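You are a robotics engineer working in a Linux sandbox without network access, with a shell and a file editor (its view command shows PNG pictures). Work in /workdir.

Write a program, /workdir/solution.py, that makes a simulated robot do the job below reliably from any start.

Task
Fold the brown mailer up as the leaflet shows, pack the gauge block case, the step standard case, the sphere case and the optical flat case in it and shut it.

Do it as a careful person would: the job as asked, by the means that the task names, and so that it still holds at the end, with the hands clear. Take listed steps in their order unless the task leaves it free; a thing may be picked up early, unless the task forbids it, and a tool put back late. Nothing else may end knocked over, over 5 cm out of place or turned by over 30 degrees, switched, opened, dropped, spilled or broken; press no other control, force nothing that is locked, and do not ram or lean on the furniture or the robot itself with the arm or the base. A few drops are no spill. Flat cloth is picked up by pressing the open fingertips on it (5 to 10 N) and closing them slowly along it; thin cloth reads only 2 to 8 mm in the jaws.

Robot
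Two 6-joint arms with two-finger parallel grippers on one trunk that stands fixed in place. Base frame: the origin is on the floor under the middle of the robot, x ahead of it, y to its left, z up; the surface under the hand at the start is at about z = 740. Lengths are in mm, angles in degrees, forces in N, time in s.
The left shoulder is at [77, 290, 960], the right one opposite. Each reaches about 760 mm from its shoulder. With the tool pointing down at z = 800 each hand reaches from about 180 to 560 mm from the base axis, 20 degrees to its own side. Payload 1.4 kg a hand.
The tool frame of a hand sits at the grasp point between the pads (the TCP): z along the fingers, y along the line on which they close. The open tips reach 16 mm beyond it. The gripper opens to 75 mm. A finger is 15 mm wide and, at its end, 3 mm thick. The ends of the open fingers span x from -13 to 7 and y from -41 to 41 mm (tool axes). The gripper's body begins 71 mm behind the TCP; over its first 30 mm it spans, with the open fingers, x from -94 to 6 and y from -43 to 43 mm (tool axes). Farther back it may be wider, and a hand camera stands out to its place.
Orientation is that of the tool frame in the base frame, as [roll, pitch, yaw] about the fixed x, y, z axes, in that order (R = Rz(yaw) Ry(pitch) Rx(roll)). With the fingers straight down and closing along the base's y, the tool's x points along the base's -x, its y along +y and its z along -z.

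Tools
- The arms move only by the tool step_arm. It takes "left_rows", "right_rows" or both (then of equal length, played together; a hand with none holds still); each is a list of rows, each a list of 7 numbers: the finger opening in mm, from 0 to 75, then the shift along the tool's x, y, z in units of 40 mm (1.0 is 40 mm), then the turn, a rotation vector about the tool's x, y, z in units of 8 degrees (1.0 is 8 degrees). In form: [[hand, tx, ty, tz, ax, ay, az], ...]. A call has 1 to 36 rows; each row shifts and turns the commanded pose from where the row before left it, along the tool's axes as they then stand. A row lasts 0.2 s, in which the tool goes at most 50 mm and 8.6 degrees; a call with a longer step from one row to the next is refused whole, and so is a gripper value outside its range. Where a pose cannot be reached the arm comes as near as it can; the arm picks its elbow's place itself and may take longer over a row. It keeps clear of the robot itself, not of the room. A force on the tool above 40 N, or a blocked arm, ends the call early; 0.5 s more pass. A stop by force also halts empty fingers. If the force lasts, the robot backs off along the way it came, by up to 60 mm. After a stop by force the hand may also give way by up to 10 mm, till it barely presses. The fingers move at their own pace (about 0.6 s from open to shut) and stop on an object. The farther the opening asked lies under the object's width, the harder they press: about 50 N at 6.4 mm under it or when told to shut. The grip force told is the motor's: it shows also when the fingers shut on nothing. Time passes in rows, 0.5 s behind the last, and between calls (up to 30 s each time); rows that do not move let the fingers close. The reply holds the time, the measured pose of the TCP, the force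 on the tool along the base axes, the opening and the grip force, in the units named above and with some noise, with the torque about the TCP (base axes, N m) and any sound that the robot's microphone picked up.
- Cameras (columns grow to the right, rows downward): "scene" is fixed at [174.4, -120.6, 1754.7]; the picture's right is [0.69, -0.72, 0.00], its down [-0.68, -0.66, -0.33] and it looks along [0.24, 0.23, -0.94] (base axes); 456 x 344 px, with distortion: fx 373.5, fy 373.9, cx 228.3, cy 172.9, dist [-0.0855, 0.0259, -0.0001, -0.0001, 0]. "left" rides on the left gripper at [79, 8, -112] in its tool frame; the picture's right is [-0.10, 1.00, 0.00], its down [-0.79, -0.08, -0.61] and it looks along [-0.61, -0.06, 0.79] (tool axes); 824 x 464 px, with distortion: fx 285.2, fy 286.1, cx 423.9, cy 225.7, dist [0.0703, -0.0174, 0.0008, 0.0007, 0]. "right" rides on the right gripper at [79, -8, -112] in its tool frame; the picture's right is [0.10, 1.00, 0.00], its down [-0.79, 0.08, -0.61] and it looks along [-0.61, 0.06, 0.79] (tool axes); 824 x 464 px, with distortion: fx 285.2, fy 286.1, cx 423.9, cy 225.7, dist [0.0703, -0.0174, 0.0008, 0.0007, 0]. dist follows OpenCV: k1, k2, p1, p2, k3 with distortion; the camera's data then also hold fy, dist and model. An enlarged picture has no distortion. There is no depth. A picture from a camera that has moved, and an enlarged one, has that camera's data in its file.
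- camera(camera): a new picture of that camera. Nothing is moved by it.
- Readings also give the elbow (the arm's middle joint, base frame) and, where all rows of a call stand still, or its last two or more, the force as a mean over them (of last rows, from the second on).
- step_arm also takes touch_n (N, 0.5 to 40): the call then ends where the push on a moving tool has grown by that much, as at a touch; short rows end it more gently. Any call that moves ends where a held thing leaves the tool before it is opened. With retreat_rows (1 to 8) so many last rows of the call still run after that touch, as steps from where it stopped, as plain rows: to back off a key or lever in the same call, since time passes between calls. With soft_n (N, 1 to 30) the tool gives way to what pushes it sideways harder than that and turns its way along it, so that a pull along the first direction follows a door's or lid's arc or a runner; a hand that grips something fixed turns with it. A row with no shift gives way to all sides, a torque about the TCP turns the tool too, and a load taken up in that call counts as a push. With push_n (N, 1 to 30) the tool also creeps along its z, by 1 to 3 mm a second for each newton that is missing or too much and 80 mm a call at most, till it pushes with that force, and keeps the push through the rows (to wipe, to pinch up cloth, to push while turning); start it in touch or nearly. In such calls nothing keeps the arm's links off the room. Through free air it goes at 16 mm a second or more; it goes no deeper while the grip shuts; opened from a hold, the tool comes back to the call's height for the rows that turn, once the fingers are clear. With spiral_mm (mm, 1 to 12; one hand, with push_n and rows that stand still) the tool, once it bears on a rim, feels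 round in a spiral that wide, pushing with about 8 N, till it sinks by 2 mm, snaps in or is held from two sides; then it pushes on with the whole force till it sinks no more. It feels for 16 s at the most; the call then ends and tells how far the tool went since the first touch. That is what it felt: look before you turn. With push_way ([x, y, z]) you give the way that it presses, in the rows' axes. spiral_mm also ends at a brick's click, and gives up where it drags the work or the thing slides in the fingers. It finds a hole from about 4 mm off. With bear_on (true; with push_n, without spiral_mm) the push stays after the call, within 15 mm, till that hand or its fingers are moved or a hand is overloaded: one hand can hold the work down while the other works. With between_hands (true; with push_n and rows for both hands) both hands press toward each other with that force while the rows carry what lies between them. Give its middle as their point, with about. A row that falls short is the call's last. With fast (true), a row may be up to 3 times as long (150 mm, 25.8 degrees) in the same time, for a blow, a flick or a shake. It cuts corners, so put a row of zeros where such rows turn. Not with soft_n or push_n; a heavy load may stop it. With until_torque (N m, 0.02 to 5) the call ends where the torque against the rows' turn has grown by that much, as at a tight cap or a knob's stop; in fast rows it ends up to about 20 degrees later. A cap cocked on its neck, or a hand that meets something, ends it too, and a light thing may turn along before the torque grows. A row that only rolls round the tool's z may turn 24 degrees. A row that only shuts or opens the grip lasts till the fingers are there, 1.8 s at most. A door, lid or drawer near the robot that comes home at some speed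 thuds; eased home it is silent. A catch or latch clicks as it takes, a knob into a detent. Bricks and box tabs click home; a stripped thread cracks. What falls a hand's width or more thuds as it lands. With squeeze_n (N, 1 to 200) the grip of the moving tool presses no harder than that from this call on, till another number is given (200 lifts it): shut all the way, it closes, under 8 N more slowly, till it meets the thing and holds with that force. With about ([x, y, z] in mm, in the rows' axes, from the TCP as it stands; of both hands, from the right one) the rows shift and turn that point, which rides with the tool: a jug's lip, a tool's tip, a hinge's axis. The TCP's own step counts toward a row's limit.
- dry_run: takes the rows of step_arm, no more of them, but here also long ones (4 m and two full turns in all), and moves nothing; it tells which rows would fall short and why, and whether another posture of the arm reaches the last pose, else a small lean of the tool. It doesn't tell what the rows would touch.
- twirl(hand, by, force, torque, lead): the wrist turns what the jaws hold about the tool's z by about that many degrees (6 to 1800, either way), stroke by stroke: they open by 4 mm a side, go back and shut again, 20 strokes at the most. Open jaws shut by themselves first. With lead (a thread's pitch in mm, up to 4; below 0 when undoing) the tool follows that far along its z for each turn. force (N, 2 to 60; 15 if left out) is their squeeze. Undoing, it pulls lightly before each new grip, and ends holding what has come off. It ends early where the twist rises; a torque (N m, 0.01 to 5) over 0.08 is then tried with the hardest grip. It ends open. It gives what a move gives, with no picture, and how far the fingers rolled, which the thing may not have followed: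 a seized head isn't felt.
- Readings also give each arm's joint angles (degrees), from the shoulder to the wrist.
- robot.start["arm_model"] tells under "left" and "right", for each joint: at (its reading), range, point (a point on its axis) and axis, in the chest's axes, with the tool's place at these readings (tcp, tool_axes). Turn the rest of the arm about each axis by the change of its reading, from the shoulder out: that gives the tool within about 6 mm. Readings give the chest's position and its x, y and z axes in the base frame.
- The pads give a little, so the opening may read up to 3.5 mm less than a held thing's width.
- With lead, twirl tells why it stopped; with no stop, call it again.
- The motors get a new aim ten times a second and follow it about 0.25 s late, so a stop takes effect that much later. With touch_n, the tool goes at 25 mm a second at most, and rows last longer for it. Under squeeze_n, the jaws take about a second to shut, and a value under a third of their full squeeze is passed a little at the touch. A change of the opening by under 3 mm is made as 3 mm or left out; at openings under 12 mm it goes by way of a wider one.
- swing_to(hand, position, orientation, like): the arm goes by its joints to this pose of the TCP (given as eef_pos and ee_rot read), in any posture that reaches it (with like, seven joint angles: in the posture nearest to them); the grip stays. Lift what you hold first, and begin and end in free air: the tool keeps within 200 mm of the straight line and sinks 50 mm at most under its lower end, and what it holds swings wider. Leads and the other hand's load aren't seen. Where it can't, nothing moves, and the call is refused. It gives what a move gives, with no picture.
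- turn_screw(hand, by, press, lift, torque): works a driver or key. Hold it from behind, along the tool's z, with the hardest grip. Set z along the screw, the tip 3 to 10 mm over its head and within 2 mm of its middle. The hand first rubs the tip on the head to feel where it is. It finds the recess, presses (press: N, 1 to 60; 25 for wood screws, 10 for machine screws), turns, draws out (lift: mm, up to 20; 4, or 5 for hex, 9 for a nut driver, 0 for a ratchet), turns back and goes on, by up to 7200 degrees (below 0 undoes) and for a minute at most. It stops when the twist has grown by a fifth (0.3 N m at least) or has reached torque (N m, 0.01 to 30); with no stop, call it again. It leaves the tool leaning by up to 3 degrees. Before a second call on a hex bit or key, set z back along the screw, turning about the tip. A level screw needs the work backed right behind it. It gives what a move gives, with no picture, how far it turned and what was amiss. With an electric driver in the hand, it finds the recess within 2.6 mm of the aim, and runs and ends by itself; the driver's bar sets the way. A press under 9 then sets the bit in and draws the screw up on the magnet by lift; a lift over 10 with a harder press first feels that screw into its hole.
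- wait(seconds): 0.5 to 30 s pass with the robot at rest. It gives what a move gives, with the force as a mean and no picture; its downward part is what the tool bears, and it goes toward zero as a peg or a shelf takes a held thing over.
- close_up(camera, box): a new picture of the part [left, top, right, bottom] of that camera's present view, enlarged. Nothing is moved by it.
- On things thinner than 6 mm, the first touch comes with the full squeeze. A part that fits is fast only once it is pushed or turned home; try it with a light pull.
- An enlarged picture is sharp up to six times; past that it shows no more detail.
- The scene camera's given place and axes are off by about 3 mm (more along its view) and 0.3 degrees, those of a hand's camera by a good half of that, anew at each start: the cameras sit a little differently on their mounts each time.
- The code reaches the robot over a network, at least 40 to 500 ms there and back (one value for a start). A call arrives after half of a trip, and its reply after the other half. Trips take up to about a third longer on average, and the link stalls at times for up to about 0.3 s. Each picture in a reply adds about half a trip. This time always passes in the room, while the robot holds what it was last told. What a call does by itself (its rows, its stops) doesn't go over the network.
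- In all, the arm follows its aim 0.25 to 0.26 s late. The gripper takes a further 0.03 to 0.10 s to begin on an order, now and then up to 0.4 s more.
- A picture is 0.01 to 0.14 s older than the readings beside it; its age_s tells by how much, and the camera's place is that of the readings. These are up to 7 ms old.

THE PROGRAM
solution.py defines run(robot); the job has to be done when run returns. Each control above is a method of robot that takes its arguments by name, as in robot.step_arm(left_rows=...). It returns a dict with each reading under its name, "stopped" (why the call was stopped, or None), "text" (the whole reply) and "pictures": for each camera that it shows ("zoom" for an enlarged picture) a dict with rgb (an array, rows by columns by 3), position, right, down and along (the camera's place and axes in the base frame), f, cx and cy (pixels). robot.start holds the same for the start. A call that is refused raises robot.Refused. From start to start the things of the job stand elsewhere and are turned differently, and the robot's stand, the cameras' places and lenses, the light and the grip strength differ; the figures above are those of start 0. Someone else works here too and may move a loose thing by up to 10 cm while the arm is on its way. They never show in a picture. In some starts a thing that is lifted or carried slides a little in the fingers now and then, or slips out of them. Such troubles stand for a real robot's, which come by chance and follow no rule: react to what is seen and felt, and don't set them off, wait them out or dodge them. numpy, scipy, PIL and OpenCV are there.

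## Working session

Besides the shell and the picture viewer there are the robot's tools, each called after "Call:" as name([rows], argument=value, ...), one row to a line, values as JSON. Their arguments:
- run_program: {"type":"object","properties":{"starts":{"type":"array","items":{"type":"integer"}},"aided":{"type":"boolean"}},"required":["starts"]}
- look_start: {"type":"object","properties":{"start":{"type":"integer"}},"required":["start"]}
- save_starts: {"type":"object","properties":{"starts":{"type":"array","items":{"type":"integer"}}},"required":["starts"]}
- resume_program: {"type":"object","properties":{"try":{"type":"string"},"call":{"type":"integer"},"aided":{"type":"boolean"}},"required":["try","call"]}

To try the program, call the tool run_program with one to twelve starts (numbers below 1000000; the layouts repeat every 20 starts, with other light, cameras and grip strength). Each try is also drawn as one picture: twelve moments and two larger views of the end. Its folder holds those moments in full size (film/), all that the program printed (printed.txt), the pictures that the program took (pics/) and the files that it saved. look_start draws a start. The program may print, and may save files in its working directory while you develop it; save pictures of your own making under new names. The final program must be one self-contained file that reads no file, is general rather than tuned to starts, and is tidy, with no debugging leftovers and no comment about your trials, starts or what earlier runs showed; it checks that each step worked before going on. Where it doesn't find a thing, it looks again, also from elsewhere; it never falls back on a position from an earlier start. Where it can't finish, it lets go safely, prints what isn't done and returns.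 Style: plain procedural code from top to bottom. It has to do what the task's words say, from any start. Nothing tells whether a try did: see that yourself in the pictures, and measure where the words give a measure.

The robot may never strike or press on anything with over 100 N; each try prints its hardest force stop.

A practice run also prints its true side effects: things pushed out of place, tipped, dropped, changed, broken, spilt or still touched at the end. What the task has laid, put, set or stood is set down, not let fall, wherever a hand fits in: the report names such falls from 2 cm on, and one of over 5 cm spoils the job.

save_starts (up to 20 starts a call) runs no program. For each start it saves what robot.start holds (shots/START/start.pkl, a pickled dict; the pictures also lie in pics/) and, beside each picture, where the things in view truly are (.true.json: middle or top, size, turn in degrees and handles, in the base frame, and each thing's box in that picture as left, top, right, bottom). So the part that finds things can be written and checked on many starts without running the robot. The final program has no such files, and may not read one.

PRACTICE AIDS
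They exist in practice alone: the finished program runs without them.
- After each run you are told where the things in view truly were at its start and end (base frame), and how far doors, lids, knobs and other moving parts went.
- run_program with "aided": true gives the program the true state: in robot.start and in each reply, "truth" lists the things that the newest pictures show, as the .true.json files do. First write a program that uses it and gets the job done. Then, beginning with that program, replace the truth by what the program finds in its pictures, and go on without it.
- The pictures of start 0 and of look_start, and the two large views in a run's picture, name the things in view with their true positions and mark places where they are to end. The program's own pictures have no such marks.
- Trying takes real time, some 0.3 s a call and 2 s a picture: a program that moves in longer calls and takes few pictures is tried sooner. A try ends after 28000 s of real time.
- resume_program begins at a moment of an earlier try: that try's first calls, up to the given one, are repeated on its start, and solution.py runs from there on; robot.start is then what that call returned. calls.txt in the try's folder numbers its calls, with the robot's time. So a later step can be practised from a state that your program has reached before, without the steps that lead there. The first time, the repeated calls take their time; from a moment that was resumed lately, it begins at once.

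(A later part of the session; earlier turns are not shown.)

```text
truly, at the end (base frame, mm): brown mailer left wall top middle [425.0, 62.0, 800.0], turned to 82.3 degrees (shut 90.0, open 0.0); brown mailer right wall top middle [430.0, -109.0, 800.0], turned to 87.2 degrees (shut 90.0, open 0.0); brown mailer left outer wall middle [425.0, 65.0, 771.0], turned to 89.6 degrees (shut 90.0, open 0.0); brown mailer right outer wall middle [430.0, -112.0, 771.0], turned to 89.5 degrees (shut 90.0, open 0.0); brown mailer left lid wing middle [426.0, 53.0, 776.0], turned to 90.5 degrees (shut 90.0, open 0.0); brown mailer left inner wall middle [425.0, 58.0, 772.0], turned to 97.0 degrees (shut 90.0, open 0.0); brown mailer right lid wing middle [431.0, -100.0, 776.0], turned to 90.9 degrees (shut 90.0, open 0.0); brown mailer right inner wall middle [430.0, -105.0, 771.0], turned to 92.1 degrees (shut 90.0, open 0.0); brown mailer lid middle [428.0, -23.0, 797.0], turned to 91.3 degrees (shut 90.0, open 0.0); blue lens middle [365.0, -420.0, 750.0], turned -90.0 degrees; red stop ring middle [445.0, -420.0, 750.0], turned -90.0 degrees; brown mailer front wall middle [373.0, -25.0, 770.0], turned to 89.3 degrees (shut 90.0, open 0.0); brown mailer tuck flap middle [376.0, -25.0, 770.0], turned to 88.2 degrees (shut 90.0, open 0.0); probe hood middle [535.0, -420.0, 772.0], turned -90.0 degrees; brown mailer back wall middle [481.0, -22.0, 771.0], turned to 91.1 degrees (shut 90.0, open 0.0); scratched gold lens middle [345.0, -500.0, 750.0], turned -90.0 degrees
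truly, parts that move: brown mailer left inner wall turns from 90 (shut) to 0 (open) degrees: 0 at the start, -11.3 to 105.2 on the way, 97 at the end; brown mailer left wall top turns from 90 (shut) to 0 (open) degrees: 0 at the start, -0.2 to 100.5 on the way, 82.3 at the end; brown mailer left front ear turns from 90 (shut) to 0 (open) degrees: -0 at the start, -10 to 145.5 on the way, 89.5 at the end; brown mailer left outer wall turns from 90 (shut) to 0 (open) degrees: -0 at the start, -0 to 90.4 on the way, 89.6 at the end; brown mailer right front ear turns from 90 (shut) to 0 (open) degrees: -0 at the start, -6.9 to 149.9 on the way, 89.5 at the end; brown mailer right outer wall turns from 90 (shut) to 0 (open) degrees: -0 at the start, -0.1 to 90.9 on the way, 89.5 at the end; brown mailer right wall top turns from 90 (shut) to 0 (open) degrees: 0 at the start, -0.2 to 103.1 on the way, 87.2 at the end; brown mailer right inner wall turns from 90 (shut) to 0 (open) degrees: 0 at the start, -8.5 to 110.8 on the way, 92.1 at the end
 STOPPED 525 stopped in row 2 (left hand): the held thing left the tool; the commanded pose is now the measured one
DONE 0@0 1@52 2@131 3@240 4@280 5@359 6@419 7@485 8@564 9@590 10@618 11@644 12@673 13@730 14@754

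start 38: the program ran to its end; ended at 1484 s after 790 calls; force stops 0; side effects: none; picture: runs/088_start38/film.png
truly, at the start (base frame, mm): brown mailer middle [391.0, 29.0, 741.0], turned -125.0 degrees; gauge block case middle [359.0, 322.0, 750.0], turned -27.0 degrees; brown mailer inside top [394.0, 27.0, 743.0], turned -125.0 degrees; step standard case middle [520.0, 373.0, 749.0], turned 106.0 degrees; sphere case middle [363.0, -320.0, 752.0], turned 50.0 degrees; optical flat case middle [338.0, -235.0, 749.0], turned -96.0 degrees; brown mailer right outer wall middle [322.0, -66.0, 741.0], turned to -0.0 degrees (shut 90.0, open 0.0); brown mailer right wall top middle [304.0, -93.0, 741.0], turned to 0.0 degrees (shut 90.0, open 0.0); brown mailer left front ear middle [387.0, 165.0, 741.0], turned to -0.0 degrees (shut 90.0, open 0.0); brown mailer right inner wall middle [285.0, -119.0, 741.0], turned to 0.0 degrees (shut 90.0, open 0.0); brown mailer right back ear middle [394.0, -106.0, 741.0], turned to 0.0 degrees (shut 90.0, open 0.0); brown mailer right front ear middle [261.0, -12.0, 741.0], turned to -0.0 degrees (shut 90.0, open 0.0); brown mailer front wall middle [323.0, 77.0, 741.0], turned to 0.0 degrees (shut 90.0, open 0.0); brown mailer left outer wall middle [459.0, 125.0, 741.0], turned to -0.0 degrees (shut 90.0, open 0.0); brown mailer left wall top middle [478.0, 151.0, 741.0], turned to 0.0 degrees (shut 90.0, open 0.0); brown mailer back wall middle [458.0, -19.0, 741.0], turned to -0.0 degrees (shut 90.0, open 0.0)
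truly, at the end (base frame, mm): brown mailer right wall top middle [416.0, -102.0, 800.0], turned to 87.9 degrees (shut 90.0, open 0.0); brown mailer left wall top middle [425.0, 68.0, 799.0], turned to 93.2 degrees (shut 90.0, open 0.0); brown mailer right outer wall middle [416.0, -105.0, 771.0], turned to 89.5 degrees (shut 90.0, open 0.0); brown mailer left outer wall middle [425.0, 72.0, 771.0], turned to 89.5 degrees (shut 90.0, open 0.0); brown mailer left lid wing middle [425.0, 60.0, 776.0], turned to 90.3 degrees (shut 90.0, open 0.0); brown mailer right inner wall middle [416.0, -98.0, 771.0], turned to 91.6 degrees (shut 90.0, open 0.0); brown mailer right lid wing middle [417.0, -92.0, 776.0], turned to 95.7 degrees (shut 90.0, open 0.0); brown mailer left inner wall middle [425.0, 65.0, 771.0], turned to 86.1 degrees (shut 90.0, open 0.0); brown mailer lid middle [421.0, -17.0, 797.0], turned to 91.5 degrees (shut 90.0, open 0.0); brown mailer front wall middle [366.0, -14.0, 770.0], turned to 89.4 degrees (shut 90.0, open 0.0); brown mailer tuck flap middle [369.0, -14.0, 769.0], turned to 88.0 degrees (shut 90.0, open 0.0); brown mailer back wall middle [474.0, -19.0, 771.0], turned to 91.0 degrees (shut 90.0, open 0.0); probe hood middle [485.0, -470.0, 772.0], turned -90.0 degrees; red stop ring middle [395.0, -470.0, 750.0], turned -90.0 degrees; leaflet middle [741.0, 14.0, 873.0], turned -90.0 degrees
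truly, parts that move: brown mailer right outer wall turns from 90 (shut) to 0 (open) degrees: -0 at the start, -0.1 to 91 on the way, 89.5 at the end; brown mailer right wall top turns from 90 (shut) to 0 (open) degrees: 0 at the start, -0.5 to 101.3 on the way, 87.9 at the end; brown mailer left front ear turns from 90 (shut) to 0 (open) degrees: -0 at the start, -9.3 to 147.3 on the way, 89.5 at the end; brown mailer right inner wall turns from 90 (shut) to 0 (open) degrees: 0 at the start, -0.9 to 112.1 on the way, 91.6 at the end; brown mailer right back ear turns from 90 (shut) to 0 (open) degrees: 0 at the start, -1 to 151.7 on the way, 89.5 at the end; brown mailer right front ear turns from 90 (shut) to 0 (open) degrees: -0 at the start, -7 to 157.2 on the way, 89.5 at the end; brown mailer front wall turns from 90 (shut) to 0 (open) degrees: 0 at the start, 0 to 138.3 on the way, 89.4 at the end; brown mailer left outer wall turns from 90 (shut) to 0 (open) degrees: -0 at the start, -0.1 to 90.4 on the way, 89.5 at the end
 STOPPED 448 stopped in row 6 (right hand): the held thing left the tool; the commanded pose is now the measured one
 STOPPED 769 stopped in row 4 (left hand): the held thing left the tool; the commanded pose is now the measured one
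 STOPPED 772 stopped in row 2 (left hand): the held thing left the tool; the commanded pose is now the measured one
DONE 0@0 1@54 2@144 3@201 4@245 5@321 6@379 7@465 8@521 9@543 10@568 11@597 12@624 13@686 14@745

start 39: the program ran to its end; ended at 1296 s after 729 calls; force stops 0; side effects: none; picture: runs/088_start39/film.png
truly, at the start (base frame, mm): brown mailer middle [413.0, -35.0, 741.0], turned -73.0 degrees; gauge block case middle [338.0, 291.0, 750.0], turned -151.0 degrees; brown mailer inside top [417.0, -33.0, 743.0], turned -73.0 degrees; step standard case middle [512.0, 287.0, 749.0], turned 95.0 degrees; sphere case middle [336.0, -367.0, 752.0], turned 172.0 degrees; optical flat case middle [591.0, -293.0, 749.0], turned -133.0 degrees; brown mailer left wall top middle [371.0, 109.0, 741.0], turned to 0.0 degrees (shut 90.0, open 0.0); brown mailer left inner wall middle [361.0, 139.0, 741.0], turned to 0.0 degrees (shut 90.0, open 0.0); brown mailer left front ear middle [304.0, 46.0, 741.0], turned to -0.0 degrees (shut 90.0, open 0.0); brown mailer left outer wall middle [380.0, 78.0, 741.0], turned to -0.0 degrees (shut 90.0, open 0.0); brown mailer left back ear middle [461.0, 93.0, 741.0], turned to 0.0 degrees (shut 90.0, open 0.0); brown mailer front wall middle [334.0, -58.0, 741.0], turned to 0.0 degrees (shut 90.0, open 0.0); brown mailer right front ear middle [366.0, -162.0, 741.0], turned to -0.0 degrees (shut 90.0, open 0.0); brown mailer back wall middle [493.0, -11.0, 741.0], turned to -0.0 degrees (shut 90.0, open 0.0); brown mailer left lid wing middle [543.0, 107.0, 741.0], turned to 0.0 degrees (shut 90.0, open 0.0); brown mailer right outer wall middle [447.0, -147.0, 741.0], turned to -0.0 degrees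 (shut 90.0, open 0.0)
truly, at the end (base frame, mm): brown mailer right wall top middle [397.0, -95.0, 799.0], turned to 91.2 degrees (shut 90.0, open 0.0); brown mailer left wall top middle [403.0, 76.0, 800.0], turned to 82.1 degrees (shut 90.0, open 0.0); brown mailer right outer wall middle [397.0, -98.0, 771.0], turned to 89.6 degrees (shut 90.0, open 0.0); brown mailer left outer wall middle [403.0, 79.0, 771.0], turned to 89.6 degrees (shut 90.0, open 0.0); brown mailer right lid wing middle [398.0, -86.0, 776.0], turned to 92.4 degrees (shut 90.0, open 0.0); brown mailer left lid wing middle [403.0, 68.0, 776.0], turned to 89.0 degrees (shut 90.0, open 0.0); brown mailer right inner wall middle [397.0, -91.0, 771.0], turned to 89.0 degrees (shut 90.0, open 0.0); brown mailer left inner wall middle [403.0, 72.0, 772.0], turned to 97.2 degrees (shut 90.0, open 0.0); brown mailer lid middle [400.0, -10.0, 797.0], turned to 91.4 degrees (shut 90.0, open 0.0); brown mailer front wall middle [346.0, -8.0, 770.0], turned to 89.3 degrees (shut 90.0, open 0.0); brown mailer tuck flap middle [349.0, -8.0, 769.0], turned to 88.1 degrees (shut 90.0, open 0.0); brown mailer back wall middle [453.0, -11.0, 771.0], turned to 91.1 degrees (shut 90.0, open 0.0); blue lens middle [365.0, -470.0, 750.0], turned -90.0 degrees; red stop ring middle [445.0, -470.0, 750.0], turned -90.0 degrees; probe hood middle [535.0, -470.0, 772.0], turned -90.0 degrees
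truly, parts that move: brown mailer left wall top turns from 90 (shut) to 0 (open) degrees: 0 at the start, -0.2 to 106.4 on the way, 82.1 at the end; brown mailer left inner wall turns from 90 (shut) to 0 (open) degrees: 0 at the start, -8.9 to 110.4 on the way, 97.2 at the end; brown mailer left front ear turns from 90 (shut) to 0 (open) degrees: -0 at the start, -10.1 to 148.8 on the way, 89.5 at the end; brown mailer left outer wall turns from 90 (shut) to 0 (open) degrees: -0 at the start, -0 to 90.4 on the way, 89.6 at the end; brown mailer left back ear turns from 90 (shut) to 0 (open) degrees: 0 at the start, -10.2 to 143.7 on the way, 89.5 at the end; brown mailer front wall turns from 90 (shut) to 0 (open) degrees: 0 at the start, 0 to 138.7 on the way, 89.3 at the end; brown mailer right front ear turns from 90 (shut) to 0 (open) degrees: -0 at the start, -8.2 to 151.4 on the way, 89.5 at the end; brown mailer back wall turns from 90 (shut) to 0 (open) degrees: -0 at the start, -0 to 139.3 on the way, 91.1 at the end
 STOPPED 393 stopped in row 3 (right hand): the held thing left the tool; the commanded pose is now the measured one
 STOPPED 396 stopped in row 5 (right hand): the held thing left the tool; the commanded pose is now the measured one
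DONE 0@0 1@52 2@121 3@190 4@233 5@294 6@341 7@413 8@463 9@536 10@558 11@582 12@610 13@666 14@693

start 40: the program ran to its end; ended at 1431 s after 800 calls; force stops 0; side effects: none; picture: runs/088_start40/film.png
truly, at the start (base frame, mm): brown mailer middle [403.0, 18.0, 741.0], turned -92.0 degrees; gauge block case middle [297.0, 298.0, 750.0], turned -86.0 degrees; brown mailer inside top [407.0, 18.0, 743.0], turned -92.0 degrees; step standard case middle [411.0, 315.0, 749.0], turned 153.0 degrees; sphere case middle [566.0, -237.0, 752.0], turned 96.0 degrees; optical flat case middle [372.0, -298.0, 749.0], turned -82.0 degrees; brown mailer right front ear middle [317.0, -87.0, 741.0], turned to -0.0 degrees (shut 90.0, open 0.0); brown mailer right outer wall middle [398.0, -99.0, 741.0], turned to -0.0 degrees (shut 90.0, open 0.0); brown mailer right wall top middle [397.0, -132.0, 741.0], turned to 0.0 degrees (shut 90.0, open 0.0); brown mailer right inner wall middle [395.0, -163.0, 741.0], turned to 0.0 degrees (shut 90.0, open 0.0); brown mailer front wall middle [321.0, 22.0, 741.0], turned to 0.0 degrees (shut 90.0, open 0.0); brown mailer left front ear middle [326.0, 130.0, 741.0], turned to -0.0 degrees (shut 90.0, open 0.0); brown mailer right back ear middle [480.0, -94.0, 741.0], turned to 0.0 degrees (shut 90.0, open 0.0); brown mailer left wall top middle [410.0, 168.0, 741.0], turned to 0.0 degrees (shut 90.0, open 0.0); brown mailer left outer wall middle [408.0, 136.0, 741.0], turned to -0.0 degrees (shut 90.0, open 0.0); brown mailer left inner wall middle [411.0, 200.0, 741.0], turned to 0.0 degrees (shut 90.0, open 0.0)
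truly, at the end (base frame, mm): brown mailer right wall top middle [415.0, -100.0, 800.0], turned to 82.2 degrees (shut 90.0, open 0.0); brown mailer left wall top middle [419.0, 71.0, 800.0], turned to 84.7 degrees (shut 90.0, open 0.0); brown mailer right outer wall middle [415.0, -103.0, 771.0], turned to 89.6 degrees (shut 90.0, open 0.0); brown mailer left outer wall middle [419.0, 74.0, 771.0], turned to 89.6 degrees (shut 90.0, open 0.0); brown mailer right lid wing middle [416.0, -91.0, 776.0], turned to 90.8 degrees (shut 90.0, open 0.0); brown mailer left lid wing middle [420.0, 62.0, 776.0], turned to 90.0 degrees (shut 90.0, open 0.0); brown mailer right inner wall middle [415.0, -96.0, 772.0], turned to 97.1 degrees (shut 90.0, open 0.0); brown mailer left inner wall middle [419.0, 67.0, 772.0], turned to 95.2 degrees (shut 90.0, open 0.0); brown mailer lid middle [418.0, -15.0, 797.0], turned to 91.5 degrees (shut 90.0, open 0.0); blue lens middle [365.0, -420.0, 750.0], turned -90.0 degrees; brown mailer front wall middle [363.0, -13.0, 770.0], turned to 89.3 degrees (shut 90.0, open 0.0); brown mailer tuck flap middle [366.0, -13.0, 769.0], turned to 88.1 degrees (shut 90.0, open 0.0); red stop ring middle [445.0, -420.0, 750.0], turned -90.0 degrees; brown mailer back wall middle [471.0, -16.0, 771.0], turned to 91.0 degrees (shut 90.0, open 0.0); probe hood middle [535.0, -420.0, 772.0], turned -90.0 degrees; leaflet middle [796.0, 60.0, 873.0], turned -90.0 degrees
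truly, parts that move: brown mailer right front ear turns from 90 (shut) to 0 (open) degrees: -0 at the start, -6.5 to 148.5 on the way, 89.5 at the end; brown mailer right outer wall turns from 90 (shut) to 0 (open) degrees: -0 at the start, -0 to 91 on the way, 89.6 at the end; brown mailer right wall top turns from 90 (shut) to 0 (open) degrees: 0 at the start, -0.3 to 106.5 on the way, 82.2 at the end; brown mailer right inner wall turns from 90 (shut) to 0 (open) degrees: 0 at the start, -7.1 to 109.9 on the way, 97.1 at the end; brown mailer front wall turns from 90 (shut) to 0 (open) degrees: 0 at the start, 0 to 138.1 on the way, 89.3 at the end; brown mailer left front ear turns from 90 (shut) to 0 (open) degrees: -0 at the start, -9.1 to 146.8 on the way, 89.5 at the end; brown mailer right back ear turns from 90 (shut) to 0 (open) degrees: 0 at the start, -1.1 to 146.1 on the way, 89.5 at the end; brown mailer left wall top turns from 90 (shut) to 0 (open) degrees: 0 at the start, -0.2 to 107.6 on the way, 84.7 at the end
 STOPPED 545 stopped in row 2 (left hand): the held thing left the tool; the commanded pose is now the measured one
DONE 0@0 1@52 2@131 3@226 4@265 5@343 6@403 7@507 8@562 9@583 10@608 11@633 12@654 13@709 14@759

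start 41: the program ran to its end; ended at 1544 s after 818 calls; force stops 0; side effects: none; picture: runs/088_start41/film.png
truly, at the start (base frame, mm): brown mailer middle [343.0, 46.0, 741.0], turned -88.0 degrees; gauge block case middle [347.0, 321.0, 750.0], turned 68.0 degrees; brown mailer inside top [347.0, 46.0, 743.0], turned -88.0 degrees; step standard case middle [446.0, 356.0, 749.0], turned -26.0 degrees; sphere case middle [340.0, -231.0, 752.0], turned -42.0 degrees; optical flat case middle [547.0, -231.0, 749.0], turned 130.0 degrees; brown mailer right front ear middle [266.0, -65.0, 741.0], turned to -0.0 degrees (shut 90.0, open 0.0); brown mailer right outer wall middle [348.0, -71.0, 741.0], turned to -0.0 degrees (shut 90.0, open 0.0); brown mailer right wall top middle [349.0, -103.0, 741.0], turned to 0.0 degrees (shut 90.0, open 0.0); brown mailer left front ear middle [258.0, 152.0, 741.0], turned to -0.0 degrees (shut 90.0, open 0.0); brown mailer right inner wall middle [350.0, -135.0, 741.0], turned to 0.0 degrees (shut 90.0, open 0.0); brown mailer left outer wall middle [339.0, 164.0, 741.0], turned to -0.0 degrees (shut 90.0, open 0.0); brown mailer front wall middle [261.0, 43.0, 741.0], turned to 0.0 degrees (shut 90.0, open 0.0); brown mailer left wall top middle [338.0, 196.0, 741.0], turned to 0.0 degrees (shut 90.0, open 0.0); brown mailer left inner wall middle [336.0, 228.0, 741.0], turned to 0.0 degrees (shut 90.0, open 0.0); brown mailer left back ear middle [421.0, 158.0, 741.0], turned to 0.0 degrees (shut 90.0, open 0.0)
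truly, at the end (base frame, mm): brown mailer right wall top middle [393.0, -100.0, 800.0], turned to 87.6 degrees (shut 90.0, open 0.0); brown mailer left wall top middle [414.0, 69.0, 800.0], turned to 88.6 degrees (shut 90.0, open 0.0); brown mailer right outer wall middle [393.0, -103.0, 771.0], turned to 89.6 degrees (shut 90.0, open 0.0); brown mailer right lid wing middle [395.0, -91.0, 776.0], turned to 92.1 degrees (shut 90.0, open 0.0); brown mailer right inner wall middle [394.0, -96.0, 771.0], turned to 92.6 degrees (shut 90.0, open 0.0); brown mailer left outer wall middle [414.0, 73.0, 771.0], turned to 89.5 degrees (shut 90.0, open 0.0); brown mailer left lid wing middle [413.0, 60.0, 776.0], turned to 91.8 degrees (shut 90.0, open 0.0); brown mailer left inner wall middle [413.0, 66.0, 771.0], turned to 91.0 degrees (shut 90.0, open 0.0); brown mailer lid middle [404.0, -15.0, 797.0], turned to 91.2 degrees (shut 90.0, open 0.0); brown mailer back wall middle [457.0, -22.0, 771.0], turned to 91.3 degrees (shut 90.0, open 0.0); brown mailer front wall middle [350.0, -9.0, 770.0], turned to 89.1 degrees (shut 90.0, open 0.0); brown mailer tuck flap middle [353.0, -9.0, 769.0], turned to 88.3 degrees (shut 90.0, open 0.0); probe hood middle [485.0, -470.0, 772.0], turned -90.0 degrees; red stop ring middle [395.0, -470.0, 750.0], turned -90.0 degrees; blue lens middle [315.0, -470.0, 750.0], turned -90.0 degrees; scratched gold lens middle [295.0, -550.0, 750.0], turned -90.0 degrees
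truly, parts that move: brown mailer right front ear turns from 90 (shut) to 0 (open) degrees: -0 at the start, -6.4 to 155.9 on the way, 89.5 at the end; brown mailer right outer wall turns from 90 (shut) to 0 (open) degrees: -0 at the start, -0.1 to 91.4 on the way, 89.6 at the end; brown mailer right wall top turns from 90 (shut) to 0 (open) degrees: 0 at the start, -0.2 to 103.3 on the way, 87.6 at the end; brown mailer left front ear turns from 90 (shut) to 0 (open) degrees: -0 at the start, -9.7 to 150.7 on the way, 89.5 at the end; brown mailer right inner wall turns from 90 (shut) to 0 (open) degrees: 0 at the start, -10.4 to 110.8 on the way, 92.6 at the end; brown mailer left outer wall turns from 90 (shut) to 0 (open) degrees: -0 at the start, -0.1 to 90.5 on the way, 89.5 at the end; brown mailer front wall turns from 90 (shut) to 0 (open) degrees: 0 at the start, 0 to 138 on the way, 89.1 at the end; brown mailer left wall top turns from 90 (shut) to 0 (open) degrees: 0 at the start, -0.3 to 103.8 on the way, 88.6 at the end
 STOPPED 504 stopped in row 2 (right hand): the held thing left the tool; the commanded pose is now the measured one
DONE 0@0 1@48 2@154 3@270 4@312 5@394 6@446 7@521 8@576 9@603 10@630 11@658 12@684 13@743 14@770

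start 42: the program ran to its end; ended at 1504 s after 760 calls; force stops 0; side effects: none; picture: runs/088_start42/film.png
truly, at the start (base frame, mm): brown mailer middle [463.0, 101.0, 741.0], turned -83.0 degrees; gauge block case middle [345.0, 267.0, 750.0], turned 139.0 degrees; brown mailer inside top [467.0, 101.0, 743.0], turned -83.0 degrees; step standard case middle [524.0, 384.0, 749.0], turned 92.0 degrees; sphere case middle [443.0, -165.0, 752.0], turned 70.0 degrees; optical flat case middle [645.0, -184.0, 749.0], turned 129.0 degrees; brown mailer left front ear middle [368.0, 198.0, 741.0], turned to -0.0 degrees (shut 90.0, open 0.0); brown mailer left outer wall middle [448.0, 217.0, 741.0], turned to -0.0 degrees (shut 90.0, open 0.0); brown mailer left wall top middle [444.0, 250.0, 741.0], turned to 0.0 degrees (shut 90.0, open 0.0); brown mailer right front ear middle [395.0, -17.0, 741.0], turned to -0.0 degrees (shut 90.0, open 0.0); brown mailer left inner wall middle [440.0, 281.0, 741.0], turned to 0.0 degrees (shut 90.0, open 0.0); brown mailer front wall middle [381.0, 91.0, 741.0], turned to 0.0 degrees (shut 90.0, open 0.0); brown mailer left back ear middle [530.0, 219.0, 741.0], turned to 0.0 degrees (shut 90.0, open 0.0); brown mailer right outer wall middle [477.0, -16.0, 741.0], turned to -0.0 degrees (shut 90.0, open 0.0); brown mailer right wall top middle [481.0, -48.0, 741.0], turned to 0.0 degrees (shut 90.0, open 0.0); brown mailer right inner wall middle [485.0, -79.0, 741.0], turned to 0.0 degrees (shut 90.0, open 0.0)
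truly, at the end (base frame, mm): brown mailer right wall top middle [425.0, -101.0, 799.0], turned to 92.8 degrees (shut 90.0, open 0.0); brown mailer left wall top middle [420.0, 70.0, 800.0], turned to 80.7 degrees (shut 90.0, open 0.0); brown mailer right outer wall middle [425.0, -104.0, 771.0], turned to 89.5 degrees (shut 90.0, open 0.0); brown mailer left outer wall middle [420.0, 73.0, 771.0], turned to 89.6 degrees (shut 90.0, open 0.0); brown mailer right lid wing middle [425.0, -91.0, 776.0], turned to 93.4 degrees (shut 90.0, open 0.0); brown mailer left lid wing middle [421.0, 62.0, 776.0], turned to 89.6 degrees (shut 90.0, open 0.0); brown mailer right inner wall middle [424.0, -97.0, 771.0], turned to 86.5 degrees (shut 90.0, open 0.0); brown mailer left inner wall middle [420.0, 66.0, 772.0], turned to 98.5 degrees (shut 90.0, open 0.0); brown mailer lid middle [423.0, -15.0, 797.0], turned to 91.3 degrees (shut 90.0, open 0.0); blue lens middle [415.0, -420.0, 750.0], turned -90.0 degrees; brown mailer front wall middle [368.0, -17.0, 770.0], turned to 89.2 degrees (shut 90.0, open 0.0); brown mailer tuck flap middle [371.0, -17.0, 769.0], turned to 88.3 degrees (shut 90.0, open 0.0); brown mailer back wall middle [476.0, -14.0, 771.0], turned to 91.2 degrees (shut 90.0, open 0.0); red stop ring middle [495.0, -420.0, 750.0], turned -90.0 degrees; probe hood middle [585.0, -420.0, 772.0], turned -90.0 degrees; scratched gold lens middle [395.0, -500.0, 750.0], turned -90.0 degrees
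truly, parts that move: brown mailer left front ear turns from 90 (shut) to 0 (open) degrees: -0 at the start, -8.9 to 146.8 on the way, 89.5 at the end; brown mailer left outer wall turns from 90 (shut) to 0 (open) degrees: -0 at the start, -0 to 90.4 on the way, 89.6 at the end; brown mailer left wall top turns from 90 (shut) to 0 (open) degrees: 0 at the start, -0.2 to 101.4 on the way, 80.7 at the end; brown mailer right front ear turns from 90 (shut) to 0 (open) degrees: -0 at the start, -6.5 to 156.5 on the way, 89.5 at the end; brown mailer left inner wall turns from 90 (shut) to 0 (open) degrees: 0 at the start, -9.7 to 110.3 on the way, 98.5 at the end; brown mailer front wall turns from 90 (shut) to 0 (open) degrees: 0 at the start, 0 to 138.1 on the way, 89.2 at the end; brown mailer left back ear turns from 90 (shut) to 0 (open) degrees: 0 at the start, -12 to 145.6 on the way, 89.5 at the end; brown mailer right outer wall turns from 90 (shut) to 0 (open) degrees: -0 at the start, -0.1 to 91 on the way, 89.5 at the end
DONE 0@0 1@46 2@167 3@234 4@278 5@354 6@402 7@476 8@530 9@554 10@580 11@605 12@631 13@693 14@717

start 45: the program ran to its end; ended at 1678 s after 943 calls; force stops 0; side effects: none; picture: runs/088_start45/film.png
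truly, at the start (base frame, mm): brown mailer middle [375.0, 67.0, 741.0], turned -94.0 degrees; gauge block case middle [394.0, 355.0, 750.0], turned -175.0 degrees; brown mailer inside top [379.0, 67.0, 743.0], turned -94.0 degrees; step standard case middle [292.0, 260.0, 749.0], turned -97.0 degrees; sphere case middle [601.0, -185.0, 752.0], turned 36.0 degrees; optical flat case middle [516.0, -161.0, 749.0], turned 13.0 degrees; scratched gold lens middle [345.0, -500.0, 750.0], turned -90.0 degrees; blue lens middle [365.0, -420.0, 750.0], turned -90.0 degrees; red stop ring middle [445.0, -420.0, 750.0], turned -90.0 degrees; probe hood middle [535.0, -420.0, 772.0], turned -90.0 degrees; brown mailer left front ear middle [302.0, 182.0, 741.0], turned to -0.0 degrees (shut 90.0, open 0.0); brown mailer front wall middle [293.0, 73.0, 741.0], turned to 0.0 degrees (shut 90.0, open 0.0); brown mailer left outer wall middle [384.0, 184.0, 741.0], turned to -0.0 degrees (shut 90.0, open 0.0); brown mailer left wall top middle [386.0, 217.0, 741.0], turned to 0.0 degrees (shut 90.0, open 0.0); brown mailer left inner wall middle [389.0, 248.0, 741.0], turned to 0.0 degrees (shut 90.0, open 0.0); brown mailer left back ear middle [465.0, 169.0, 741.0], turned to 0.0 degrees (shut 90.0, open 0.0)
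truly, at the end (base frame, mm): brown mailer right wall top middle [401.0, -95.0, 800.0], turned to 78.7 degrees (shut 90.0, open 0.0); brown mailer left wall top middle [407.0, 75.0, 800.0], turned to 84.8 degrees (shut 90.0, open 0.0); brown mailer right outer wall middle [400.0, -98.0, 771.0], turned to 89.6 degrees (shut 90.0, open 0.0); brown mailer left outer wall middle [408.0, 79.0, 771.0], turned to 89.5 degrees (shut 90.0, open 0.0); brown mailer right lid wing middle [402.0, -87.0, 776.0], turned to 90.3 degrees (shut 90.0, open 0.0); brown mailer right inner wall middle [401.0, -91.0, 772.0], turned to 100.4 degrees (shut 90.0, open 0.0); brown mailer left lid wing middle [408.0, 68.0, 776.0], turned to 89.0 degrees (shut 90.0, open 0.0); brown mailer left inner wall middle [407.0, 72.0, 772.0], turned to 94.5 degrees (shut 90.0, open 0.0); brown mailer lid middle [404.0, -10.0, 797.0], turned to 91.4 degrees (shut 90.0, open 0.0); blue lens middle [365.0, -420.0, 750.0], turned -90.0 degrees; brown mailer front wall middle [350.0, -8.0, 770.0], turned to 89.3 degrees (shut 90.0, open 0.0); brown mailer tuck flap middle [353.0, -8.0, 769.0], turned to 88.1 degrees (shut 90.0, open 0.0); red stop ring middle [445.0, -420.0, 750.0], turned -90.0 degrees; brown mailer back wall middle [457.0, -12.0, 771.0], turned to 91.1 degrees (shut 90.0, open 0.0); probe hood middle [535.0, -420.0, 772.0], turned -90.0 degrees
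truly, parts that move: brown mailer left front ear turns from 90 (shut) to 0 (open) degrees: -0 at the start, -8.1 to 152 on the way, 89.5 at the end; brown mailer front wall turns from 90 (shut) to 0 (open) degrees: 0 at the start, 0 to 138.2 on the way, 89.3 at the end; brown mailer left outer wall turns from 90 (shut) to 0 (open) degrees: -0 at the start, -0 to 90.4 on the way, 89.5 at the end; brown mailer left wall top turns from 90 (shut) to 0 (open) degrees: 0 at the start, -0.3 to 105.9 on the way, 84.8 at the end; brown mailer left inner wall turns from 90 (shut) to 0 (open) degrees: 0 at the start, -6.2 to 107.1 on the way, 94.5 at the end; brown mailer left back ear turns from 90 (shut) to 0 (open) degrees: 0 at the start, -10.7 to 147.9 on the way, 89.5 at the end; brown mailer right inner wall turns from 90 (shut) to 0 (open) degrees: 0 at the start, -8.1 to 111.3 on the way, 100.4 at the end; brown mailer back wall turns from 90 (shut) to 0 (open) degrees: -0 at the start, -0 to 139.4 on the way, 91.1 at the end
 STOPPED 564 stopped in row 3 (right hand): the held thing left the tool; the commanded pose is now the measured one
 STOPPED 850 stopped in row 2 (right hand): the arm was blocked (hand on something outside); the commanded pose is now the 
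 STOPPED 925 stopped in row 3 (left hand): the held thing left the tool; the commanded pose is now the measured one
DONE 0@0 1@54 2@183 3@281 4@325 5@404 6@469 7@582 8@667 9@693 10@718 11@741 12@771 13@831 14@897

start 46: the program ran to its end; ended at 1395 s after 776 calls; force stops 0; side effects: none; picture: runs/088_start46/film.png
truly, at the start (base frame, mm): brown mailer middle [351.0, 21.0, 741.0], turned -91.0 degrees; gauge block case middle [381.0, 365.0, 750.0], turned 48.0 degrees; brown mailer inside top [355.0, 21.0, 743.0], turned -91.0 degrees; step standard case middle [498.0, 205.0, 749.0], turned 1.0 degrees; sphere case middle [339.0, -367.0, 752.0], turned -59.0 degrees; optical flat case middle [455.0, -236.0, 749.0], turned 98.0 degrees; brown mailer left wall top middle [353.0, 171.0, 741.0], turned to 0.0 degrees (shut 90.0, open 0.0); brown mailer left outer wall middle [352.0, 138.0, 741.0], turned to -0.0 degrees (shut 90.0, open 0.0); brown mailer right wall top middle [350.0, -129.0, 741.0], turned to 0.0 degrees (shut 90.0, open 0.0); brown mailer left inner wall middle [353.0, 202.0, 741.0], turned to 0.0 degrees (shut 90.0, open 0.0); brown mailer right inner wall middle [350.0, -161.0, 741.0], turned to 0.0 degrees (shut 90.0, open 0.0); brown mailer right outer wall middle [350.0, -97.0, 741.0], turned to -0.0 degrees (shut 90.0, open 0.0); brown mailer right front ear middle [269.0, -87.0, 741.0], turned to -0.0 degrees (shut 90.0, open 0.0); brown mailer left back ear middle [434.0, 129.0, 741.0], turned to 0.0 degrees (shut 90.0, open 0.0); brown mailer left front ear middle [271.0, 130.0, 741.0], turned to -0.0 degrees (shut 90.0, open 0.0); brown mailer right back ear middle [432.0, -89.0, 741.0], turned to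 0.0 degrees (shut 90.0, open 0.0)
truly, at the end (base frame, mm): brown mailer right wall top middle [403.0, -95.0, 800.0], turned to 83.7 degrees (shut 90.0, open 0.0); brown mailer left wall top middle [418.0, 74.0, 800.0], turned to 86.9 degrees (shut 90.0, open 0.0); brown mailer right outer wall middle [402.0, -99.0, 771.0], turned to 89.6 degrees (shut 90.0, open 0.0); brown mailer right lid wing middle [404.0, -86.0, 776.0], turned to 92.5 degrees (shut 90.0, open 0.0); brown mailer right inner wall middle [403.0, -92.0, 772.0], turned to 96.4 degrees (shut 90.0, open 0.0); brown mailer left outer wall middle [418.0, 78.0, 771.0], turned to 89.5 degrees (shut 90.0, open 0.0); brown mailer left front ear middle [387.0, 77.0, 769.0], turned to 89.5 degrees (shut 90.0, open 0.0); brown mailer left lid wing middle [418.0, 66.0, 776.0], turned to 89.9 degrees (shut 90.0, open 0.0); brown mailer left inner wall middle [417.0, 71.0, 771.0], turned to 92.8 degrees (shut 90.0, open 0.0); brown mailer lid middle [410.0, -11.0, 797.0], turned to 91.2 degrees (shut 90.0, open 0.0); brown mailer front wall middle [356.0, -6.0, 770.0], turned to 89.1 degrees (shut 90.0, open 0.0); brown mailer tuck flap middle [359.0, -6.0, 769.0], turned to 88.3 degrees (shut 90.0, open 0.0); brown mailer back wall middle [463.0, -15.0, 771.0], turned to 91.3 degrees (shut 90.0, open 0.0); probe hood middle [485.0, -470.0, 772.0], turned -90.0 degrees; red stop ring middle [395.0, -470.0, 750.0], turned -90.0 degrees; blue lens middle [315.0, -470.0, 750.0], turned -90.0 degrees
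truly, parts that move: brown mailer left wall top turns from 90 (shut) to 0 (open) degrees: 0 at the start, -0.2 to 110.4 on the way, 86.9 at the end; brown mailer left outer wall turns from 90 (shut) to 0 (open) degrees: -0 at the start, -0 to 90.4 on the way, 89.5 at the end; brown mailer right wall top turns from 90 (shut) to 0 (open) degrees: 0 at the start, -0.2 to 106.9 on the way, 83.7 at the end; brown mailer left inner wall turns from 90 (shut) to 0 (open) degrees: 0 at the start, -8.6 to 110.6 on the way, 92.8 at the end; brown mailer right inner wall turns from 90 (shut) to 0 (open) degrees: 0 at the start, -5.7 to 111.3 on the way, 96.4 at the end; brown mailer right outer wall turns from 90 (shut) to 0 (open) degrees: -0 at the start, -0.1 to 91 on the way, 89.6 at the end; brown mailer right front ear turns from 90 (shut) to 0 (open) degrees: -0 at the start, -6.2 to 151.4 on the way, 89.5 at the end; brown mailer left back ear turns from 90 (shut) to 0 (open) degrees: 0 at the start, -11.5 to 150.3 on the way, 89.5 at the end
 STOPPED 474 stopped in row 2 (right hand): the held thing left the tool; the commanded pose is now the measured one
DONE 0@0 1@48 2@128 3@239 4@283 5@351 6@416 7@491 8@547 9@573 10@600 11@625 12@649 13@705 14@731

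start 47: the program ran to its end; ended at 1556 s after 869 calls; force stops 0; side effects: none; picture: runs/088_start47/film.png
truly, at the start (base frame, mm): brown mailer middle [309.0, 15.0, 741.0], turned -68.0 degrees; gauge block case middle [275.0, 268.0, 750.0], turned -159.0 degrees; brown mailer inside top [312.0, 16.0, 743.0], turned -68.0 degrees; step standard case middle [410.0, 301.0, 749.0], turned -40.0 degrees; sphere case middle [494.0, -179.0, 752.0], turned 74.0 degrees; optical flat case middle [297.0, -245.0, 749.0], turned 89.0 degrees; brown mailer left back ear middle [343.0, 146.0, 741.0], turned to 0.0 degrees (shut 90.0, open 0.0); brown mailer right outer wall middle [353.0, -94.0, 741.0], turned to -0.0 degrees (shut 90.0, open 0.0); brown mailer right front ear middle [274.0, -117.0, 741.0], turned to -0.0 degrees (shut 90.0, open 0.0); brown mailer right wall top middle [365.0, -124.0, 741.0], turned to 0.0 degrees (shut 90.0, open 0.0); brown mailer left lid wing middle [424.0, 168.0, 741.0], turned to 0.0 degrees (shut 90.0, open 0.0); brown mailer right inner wall middle [377.0, -153.0, 741.0], turned to 0.0 degrees (shut 90.0, open 0.0); brown mailer left outer wall middle [264.0, 124.0, 741.0], turned to -0.0 degrees (shut 90.0, open 0.0); brown mailer left wall top middle [252.0, 153.0, 741.0], turned to 0.0 degrees (shut 90.0, open 0.0); brown mailer right back ear middle [425.0, -55.0, 741.0], turned to 0.0 degrees (shut 90.0, open 0.0); brown mailer back wall middle [386.0, 46.0, 741.0], turned to -0.0 degrees (shut 90.0, open 0.0)
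truly, at the end (base frame, mm): brown mailer right wall top middle [415.0, -99.0, 800.0], turned to 88.4 degrees (shut 90.0, open 0.0); brown mailer left wall top middle [413.0, 71.0, 800.0], turned to 84.9 degrees (shut 90.0, open 0.0); brown mailer right outer wall middle [415.0, -103.0, 771.0], turned to 89.5 degrees (shut 90.0, open 0.0); brown mailer right lid wing middle [416.0, -89.0, 776.0], turned to 94.7 degrees (shut 90.0, open 0.0); brown mailer right inner wall middle [415.0, -96.0, 771.0], turned to 90.9 degrees (shut 90.0, open 0.0); brown mailer left outer wall middle [413.0, 74.0, 771.0], turned to 89.5 degrees (shut 90.0, open 0.0); brown mailer left inner wall middle [413.0, 67.0, 772.0], turned to 94.3 degrees (shut 90.0, open 0.0); brown mailer left lid wing middle [414.0, 61.0, 776.0], turned to 94.9 degrees (shut 90.0, open 0.0); brown mailer lid middle [415.0, -14.0, 797.0], turned to 91.5 degrees (shut 90.0, open 0.0); brown mailer front wall middle [360.0, -15.0, 770.0], turned to 89.4 degrees (shut 90.0, open 0.0); brown mailer tuck flap middle [363.0, -15.0, 769.0], turned to 88.1 degrees (shut 90.0, open 0.0); brown mailer back wall middle [468.0, -14.0, 771.0], turned to 91.0 degrees (shut 90.0, open 0.0); probe hood middle [435.0, -470.0, 772.0], turned -90.0 degrees; leaflet middle [701.0, 23.0, 873.0], turned -89.0 degrees
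truly, parts that move: brown mailer left back ear turns from 90 (shut) to 0 (open) degrees: 0 at the start, -9.8 to 148.9 on the way, 89.5 at the end; brown mailer right outer wall turns from 90 (shut) to 0 (open) degrees: -0 at the start, -0.1 to 91.3 on the way, 89.5 at the end; brown mailer right front ear turns from 90 (shut) to 0 (open) degrees: -0 at the start, -6.6 to 155.1 on the way, 89.5 at the end; brown mailer right wall top turns from 90 (shut) to 0 (open) degrees: 0 at the start, -0.3 to 102.9 on the way, 88.4 at the end; brown mailer left lid wing turns from 90 (shut) to 0 (open) degrees: 0 at the start, 0 to 159.2 on the way, 94.9 at the end; brown mailer right inner wall turns from 90 (shut) to 0 (open) degrees: 0 at the start, -9.3 to 112.1 on the way, 90.9 at the end; brown mailer left outer wall turns from 90 (shut) to 0 (open) degrees: -0 at the start, -0 to 90.4 on the way, 89.5 at the end; brown mailer left wall top turns from 90 (shut) to 0 (open) degrees: 0 at the start, -0.2 to 108.2 on the way, 84.9 at the end
 STOPPED 847 stopped in row 1 (left hand): the held thing left the tool; the commanded pose is now the measured one
 STOPPED 851 stopped in row 2 (left hand): the held thing left the tool; the commanded pose is now the measured one
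DONE 0@0 1@44 2@210 3@243 4@344 5@423 6@471 7@546 8@600 9@625 10@653 11@679 12@706 13@766 14@823

start 51: the program ran to its end; ended at 1703 s after 995 calls; force stops 1, the hardest at 40 N; side effects: none; picture: runs/088_start51/film.png
truly, at the start (base frame, mm): brown mailer middle [325.0, 10.0, 741.0], turned -111.0 degrees; gauge block case middle [376.0, 284.0, 750.0], turned 68.0 degrees; brown mailer inside top [329.0, 9.0, 743.0], turned -111.0 degrees; step standard case middle [340.0, 383.0, 749.0], turned -162.0 degrees; sphere case middle [507.0, -243.0, 752.0], turned 152.0 degrees; optical flat case middle [337.0, -289.0, 749.0], turned -121.0 degrees; brown mailer left wall top middle [378.0, 151.0, 741.0], turned to 0.0 degrees (shut 90.0, open 0.0); brown mailer right outer wall middle [284.0, -99.0, 741.0], turned to -0.0 degrees (shut 90.0, open 0.0); brown mailer right wall top middle [272.0, -130.0, 741.0], turned to 0.0 degrees (shut 90.0, open 0.0); brown mailer left inner wall middle [390.0, 180.0, 741.0], turned to 0.0 degrees (shut 90.0, open 0.0); brown mailer left outer wall middle [367.0, 120.0, 741.0], turned to -0.0 degrees (shut 90.0, open 0.0); brown mailer right back ear middle [363.0, -120.0, 741.0], turned to 0.0 degrees (shut 90.0, open 0.0); brown mailer right inner wall middle [261.0, -159.0, 741.0], turned to 0.0 degrees (shut 90.0, open 0.0); brown mailer left front ear middle [288.0, 141.0, 741.0], turned to -0.0 degrees (shut 90.0, open 0.0); brown mailer right front ear middle [211.0, -62.0, 741.0], turned to -0.0 degrees (shut 90.0, open 0.0); brown mailer left back ear middle [440.0, 83.0, 741.0], turned to 0.0 degrees (shut 90.0, open 0.0)
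truly, at the end (base frame, mm): brown mailer middle [430.0, -30.0, 741.0], turned -101.0 degrees; gauge block case middle [417.0, 4.0, 753.0], turned 78.0 degrees; optical flat case middle [400.0, -65.0, 752.0], turned -100.0 degrees; brown mailer right wall top middle [414.0, -113.0, 799.0], turned to 94.7 degrees (shut 90.0, open 0.0); brown mailer left wall top middle [446.0, 54.0, 799.0], turned to 92.5 degrees (shut 90.0, open 0.0); brown mailer right lid wing middle [412.0, -104.0, 791.0], turned to 90.4 degrees (shut 90.0, open 0.0); brown mailer left lid wing middle [441.0, 46.0, 791.0], turned to 90.9 degrees (shut 90.0, open 0.0); brown mailer left front ear middle [416.0, 60.0, 769.0], turned to 89.5 degrees (shut 90.0, open 0.0); brown mailer right outer wall middle [413.0, -117.0, 771.0], turned to 89.6 degrees (shut 90.0, open 0.0); brown mailer left outer wall middle [446.0, 57.0, 771.0], turned to 89.5 degrees (shut 90.0, open 0.0); brown mailer right inner wall middle [415.0, -110.0, 770.0], turned to 84.6 degrees (shut 90.0, open 0.0); brown mailer left inner wall middle [445.0, 50.0, 771.0], turned to 86.8 degrees (shut 90.0, open 0.0); brown mailer tuck flap middle [381.0, -20.0, 798.0], turned to 100.5 degrees (shut 90.0, open 0.0); brown mailer lid middle [432.0, -30.0, 812.0], turned to 75.7 degrees (shut 90.0, open 0.0); brown mailer front wall middle [377.0, -20.0, 770.0], turned to 89.4 degrees (shut 90.0, open 0.0); brown mailer back wall middle [482.0, -39.0, 771.0], turned to 91.0 degrees (shut 90.0, open 0.0)
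truly, parts that move: brown mailer left wall top turns from 90 (shut) to 0 (open) degrees: 0 at the start, -0.2 to 103.5 on the way, 92.5 at the end; brown mailer right outer wall turns from 90 (shut) to 0 (open) degrees: -0 at the start, -0 to 91.3 on the way, 89.6 at the end; brown mailer right wall top turns from 90 (shut) to 0 (open) degrees: 0 at the start, -0.3 to 106.8 on the way, 94.7 at the end; brown mailer left inner wall turns from 90 (shut) to 0 (open) degrees: 0 at the start, -7.8 to 106.4 on the way, 86.8 at the end; brown mailer left outer wall turns from 90 (shut) to 0 (open) degrees: -0 at the start, -0 to 90.4 on the way, 89.5 at the end; brown mailer right back ear turns from 90 (shut) to 0 (open) degrees: 0 at the start, -1.1 to 147.2 on the way, 89.5 at the end; brown mailer right inner wall turns from 90 (shut) to 0 (open) degrees: 0 at the start, -7.3 to 111.9 on the way, 84.6 at the end; brown mailer left front ear turns from 90 (shut) to 0 (open) degrees: -0 at the start, -8.5 to 153.3 on the way, 89.5 at the end
 STOPPED 459 stopped in row 1 (left hand): the force on the tool passed its limit at 40 N (the readings are from after the 
 STOPPED 499 stopped in row 2 (right hand): the held thing left the tool; the commanded pose is now the measured one
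 STOPPED 821 stopped in row 2 (left hand): the held thing left the tool; the commanded pose is now the measured one
 STOPPED 862 stopped in row 4 (left hand): the held thing left the tool; the commanded pose is now the measured one
 STOPPED 867 stopped in row 3 (left hand): the held thing left the tool; the commanded pose is now the measured one
FAILED 995 the lid is not shut 0@0 1@44 2@134 3@212 4@253 5@336 6@397 7@522 8@577 9@604 10@627 11@655 12@683 13@740 14@797
```

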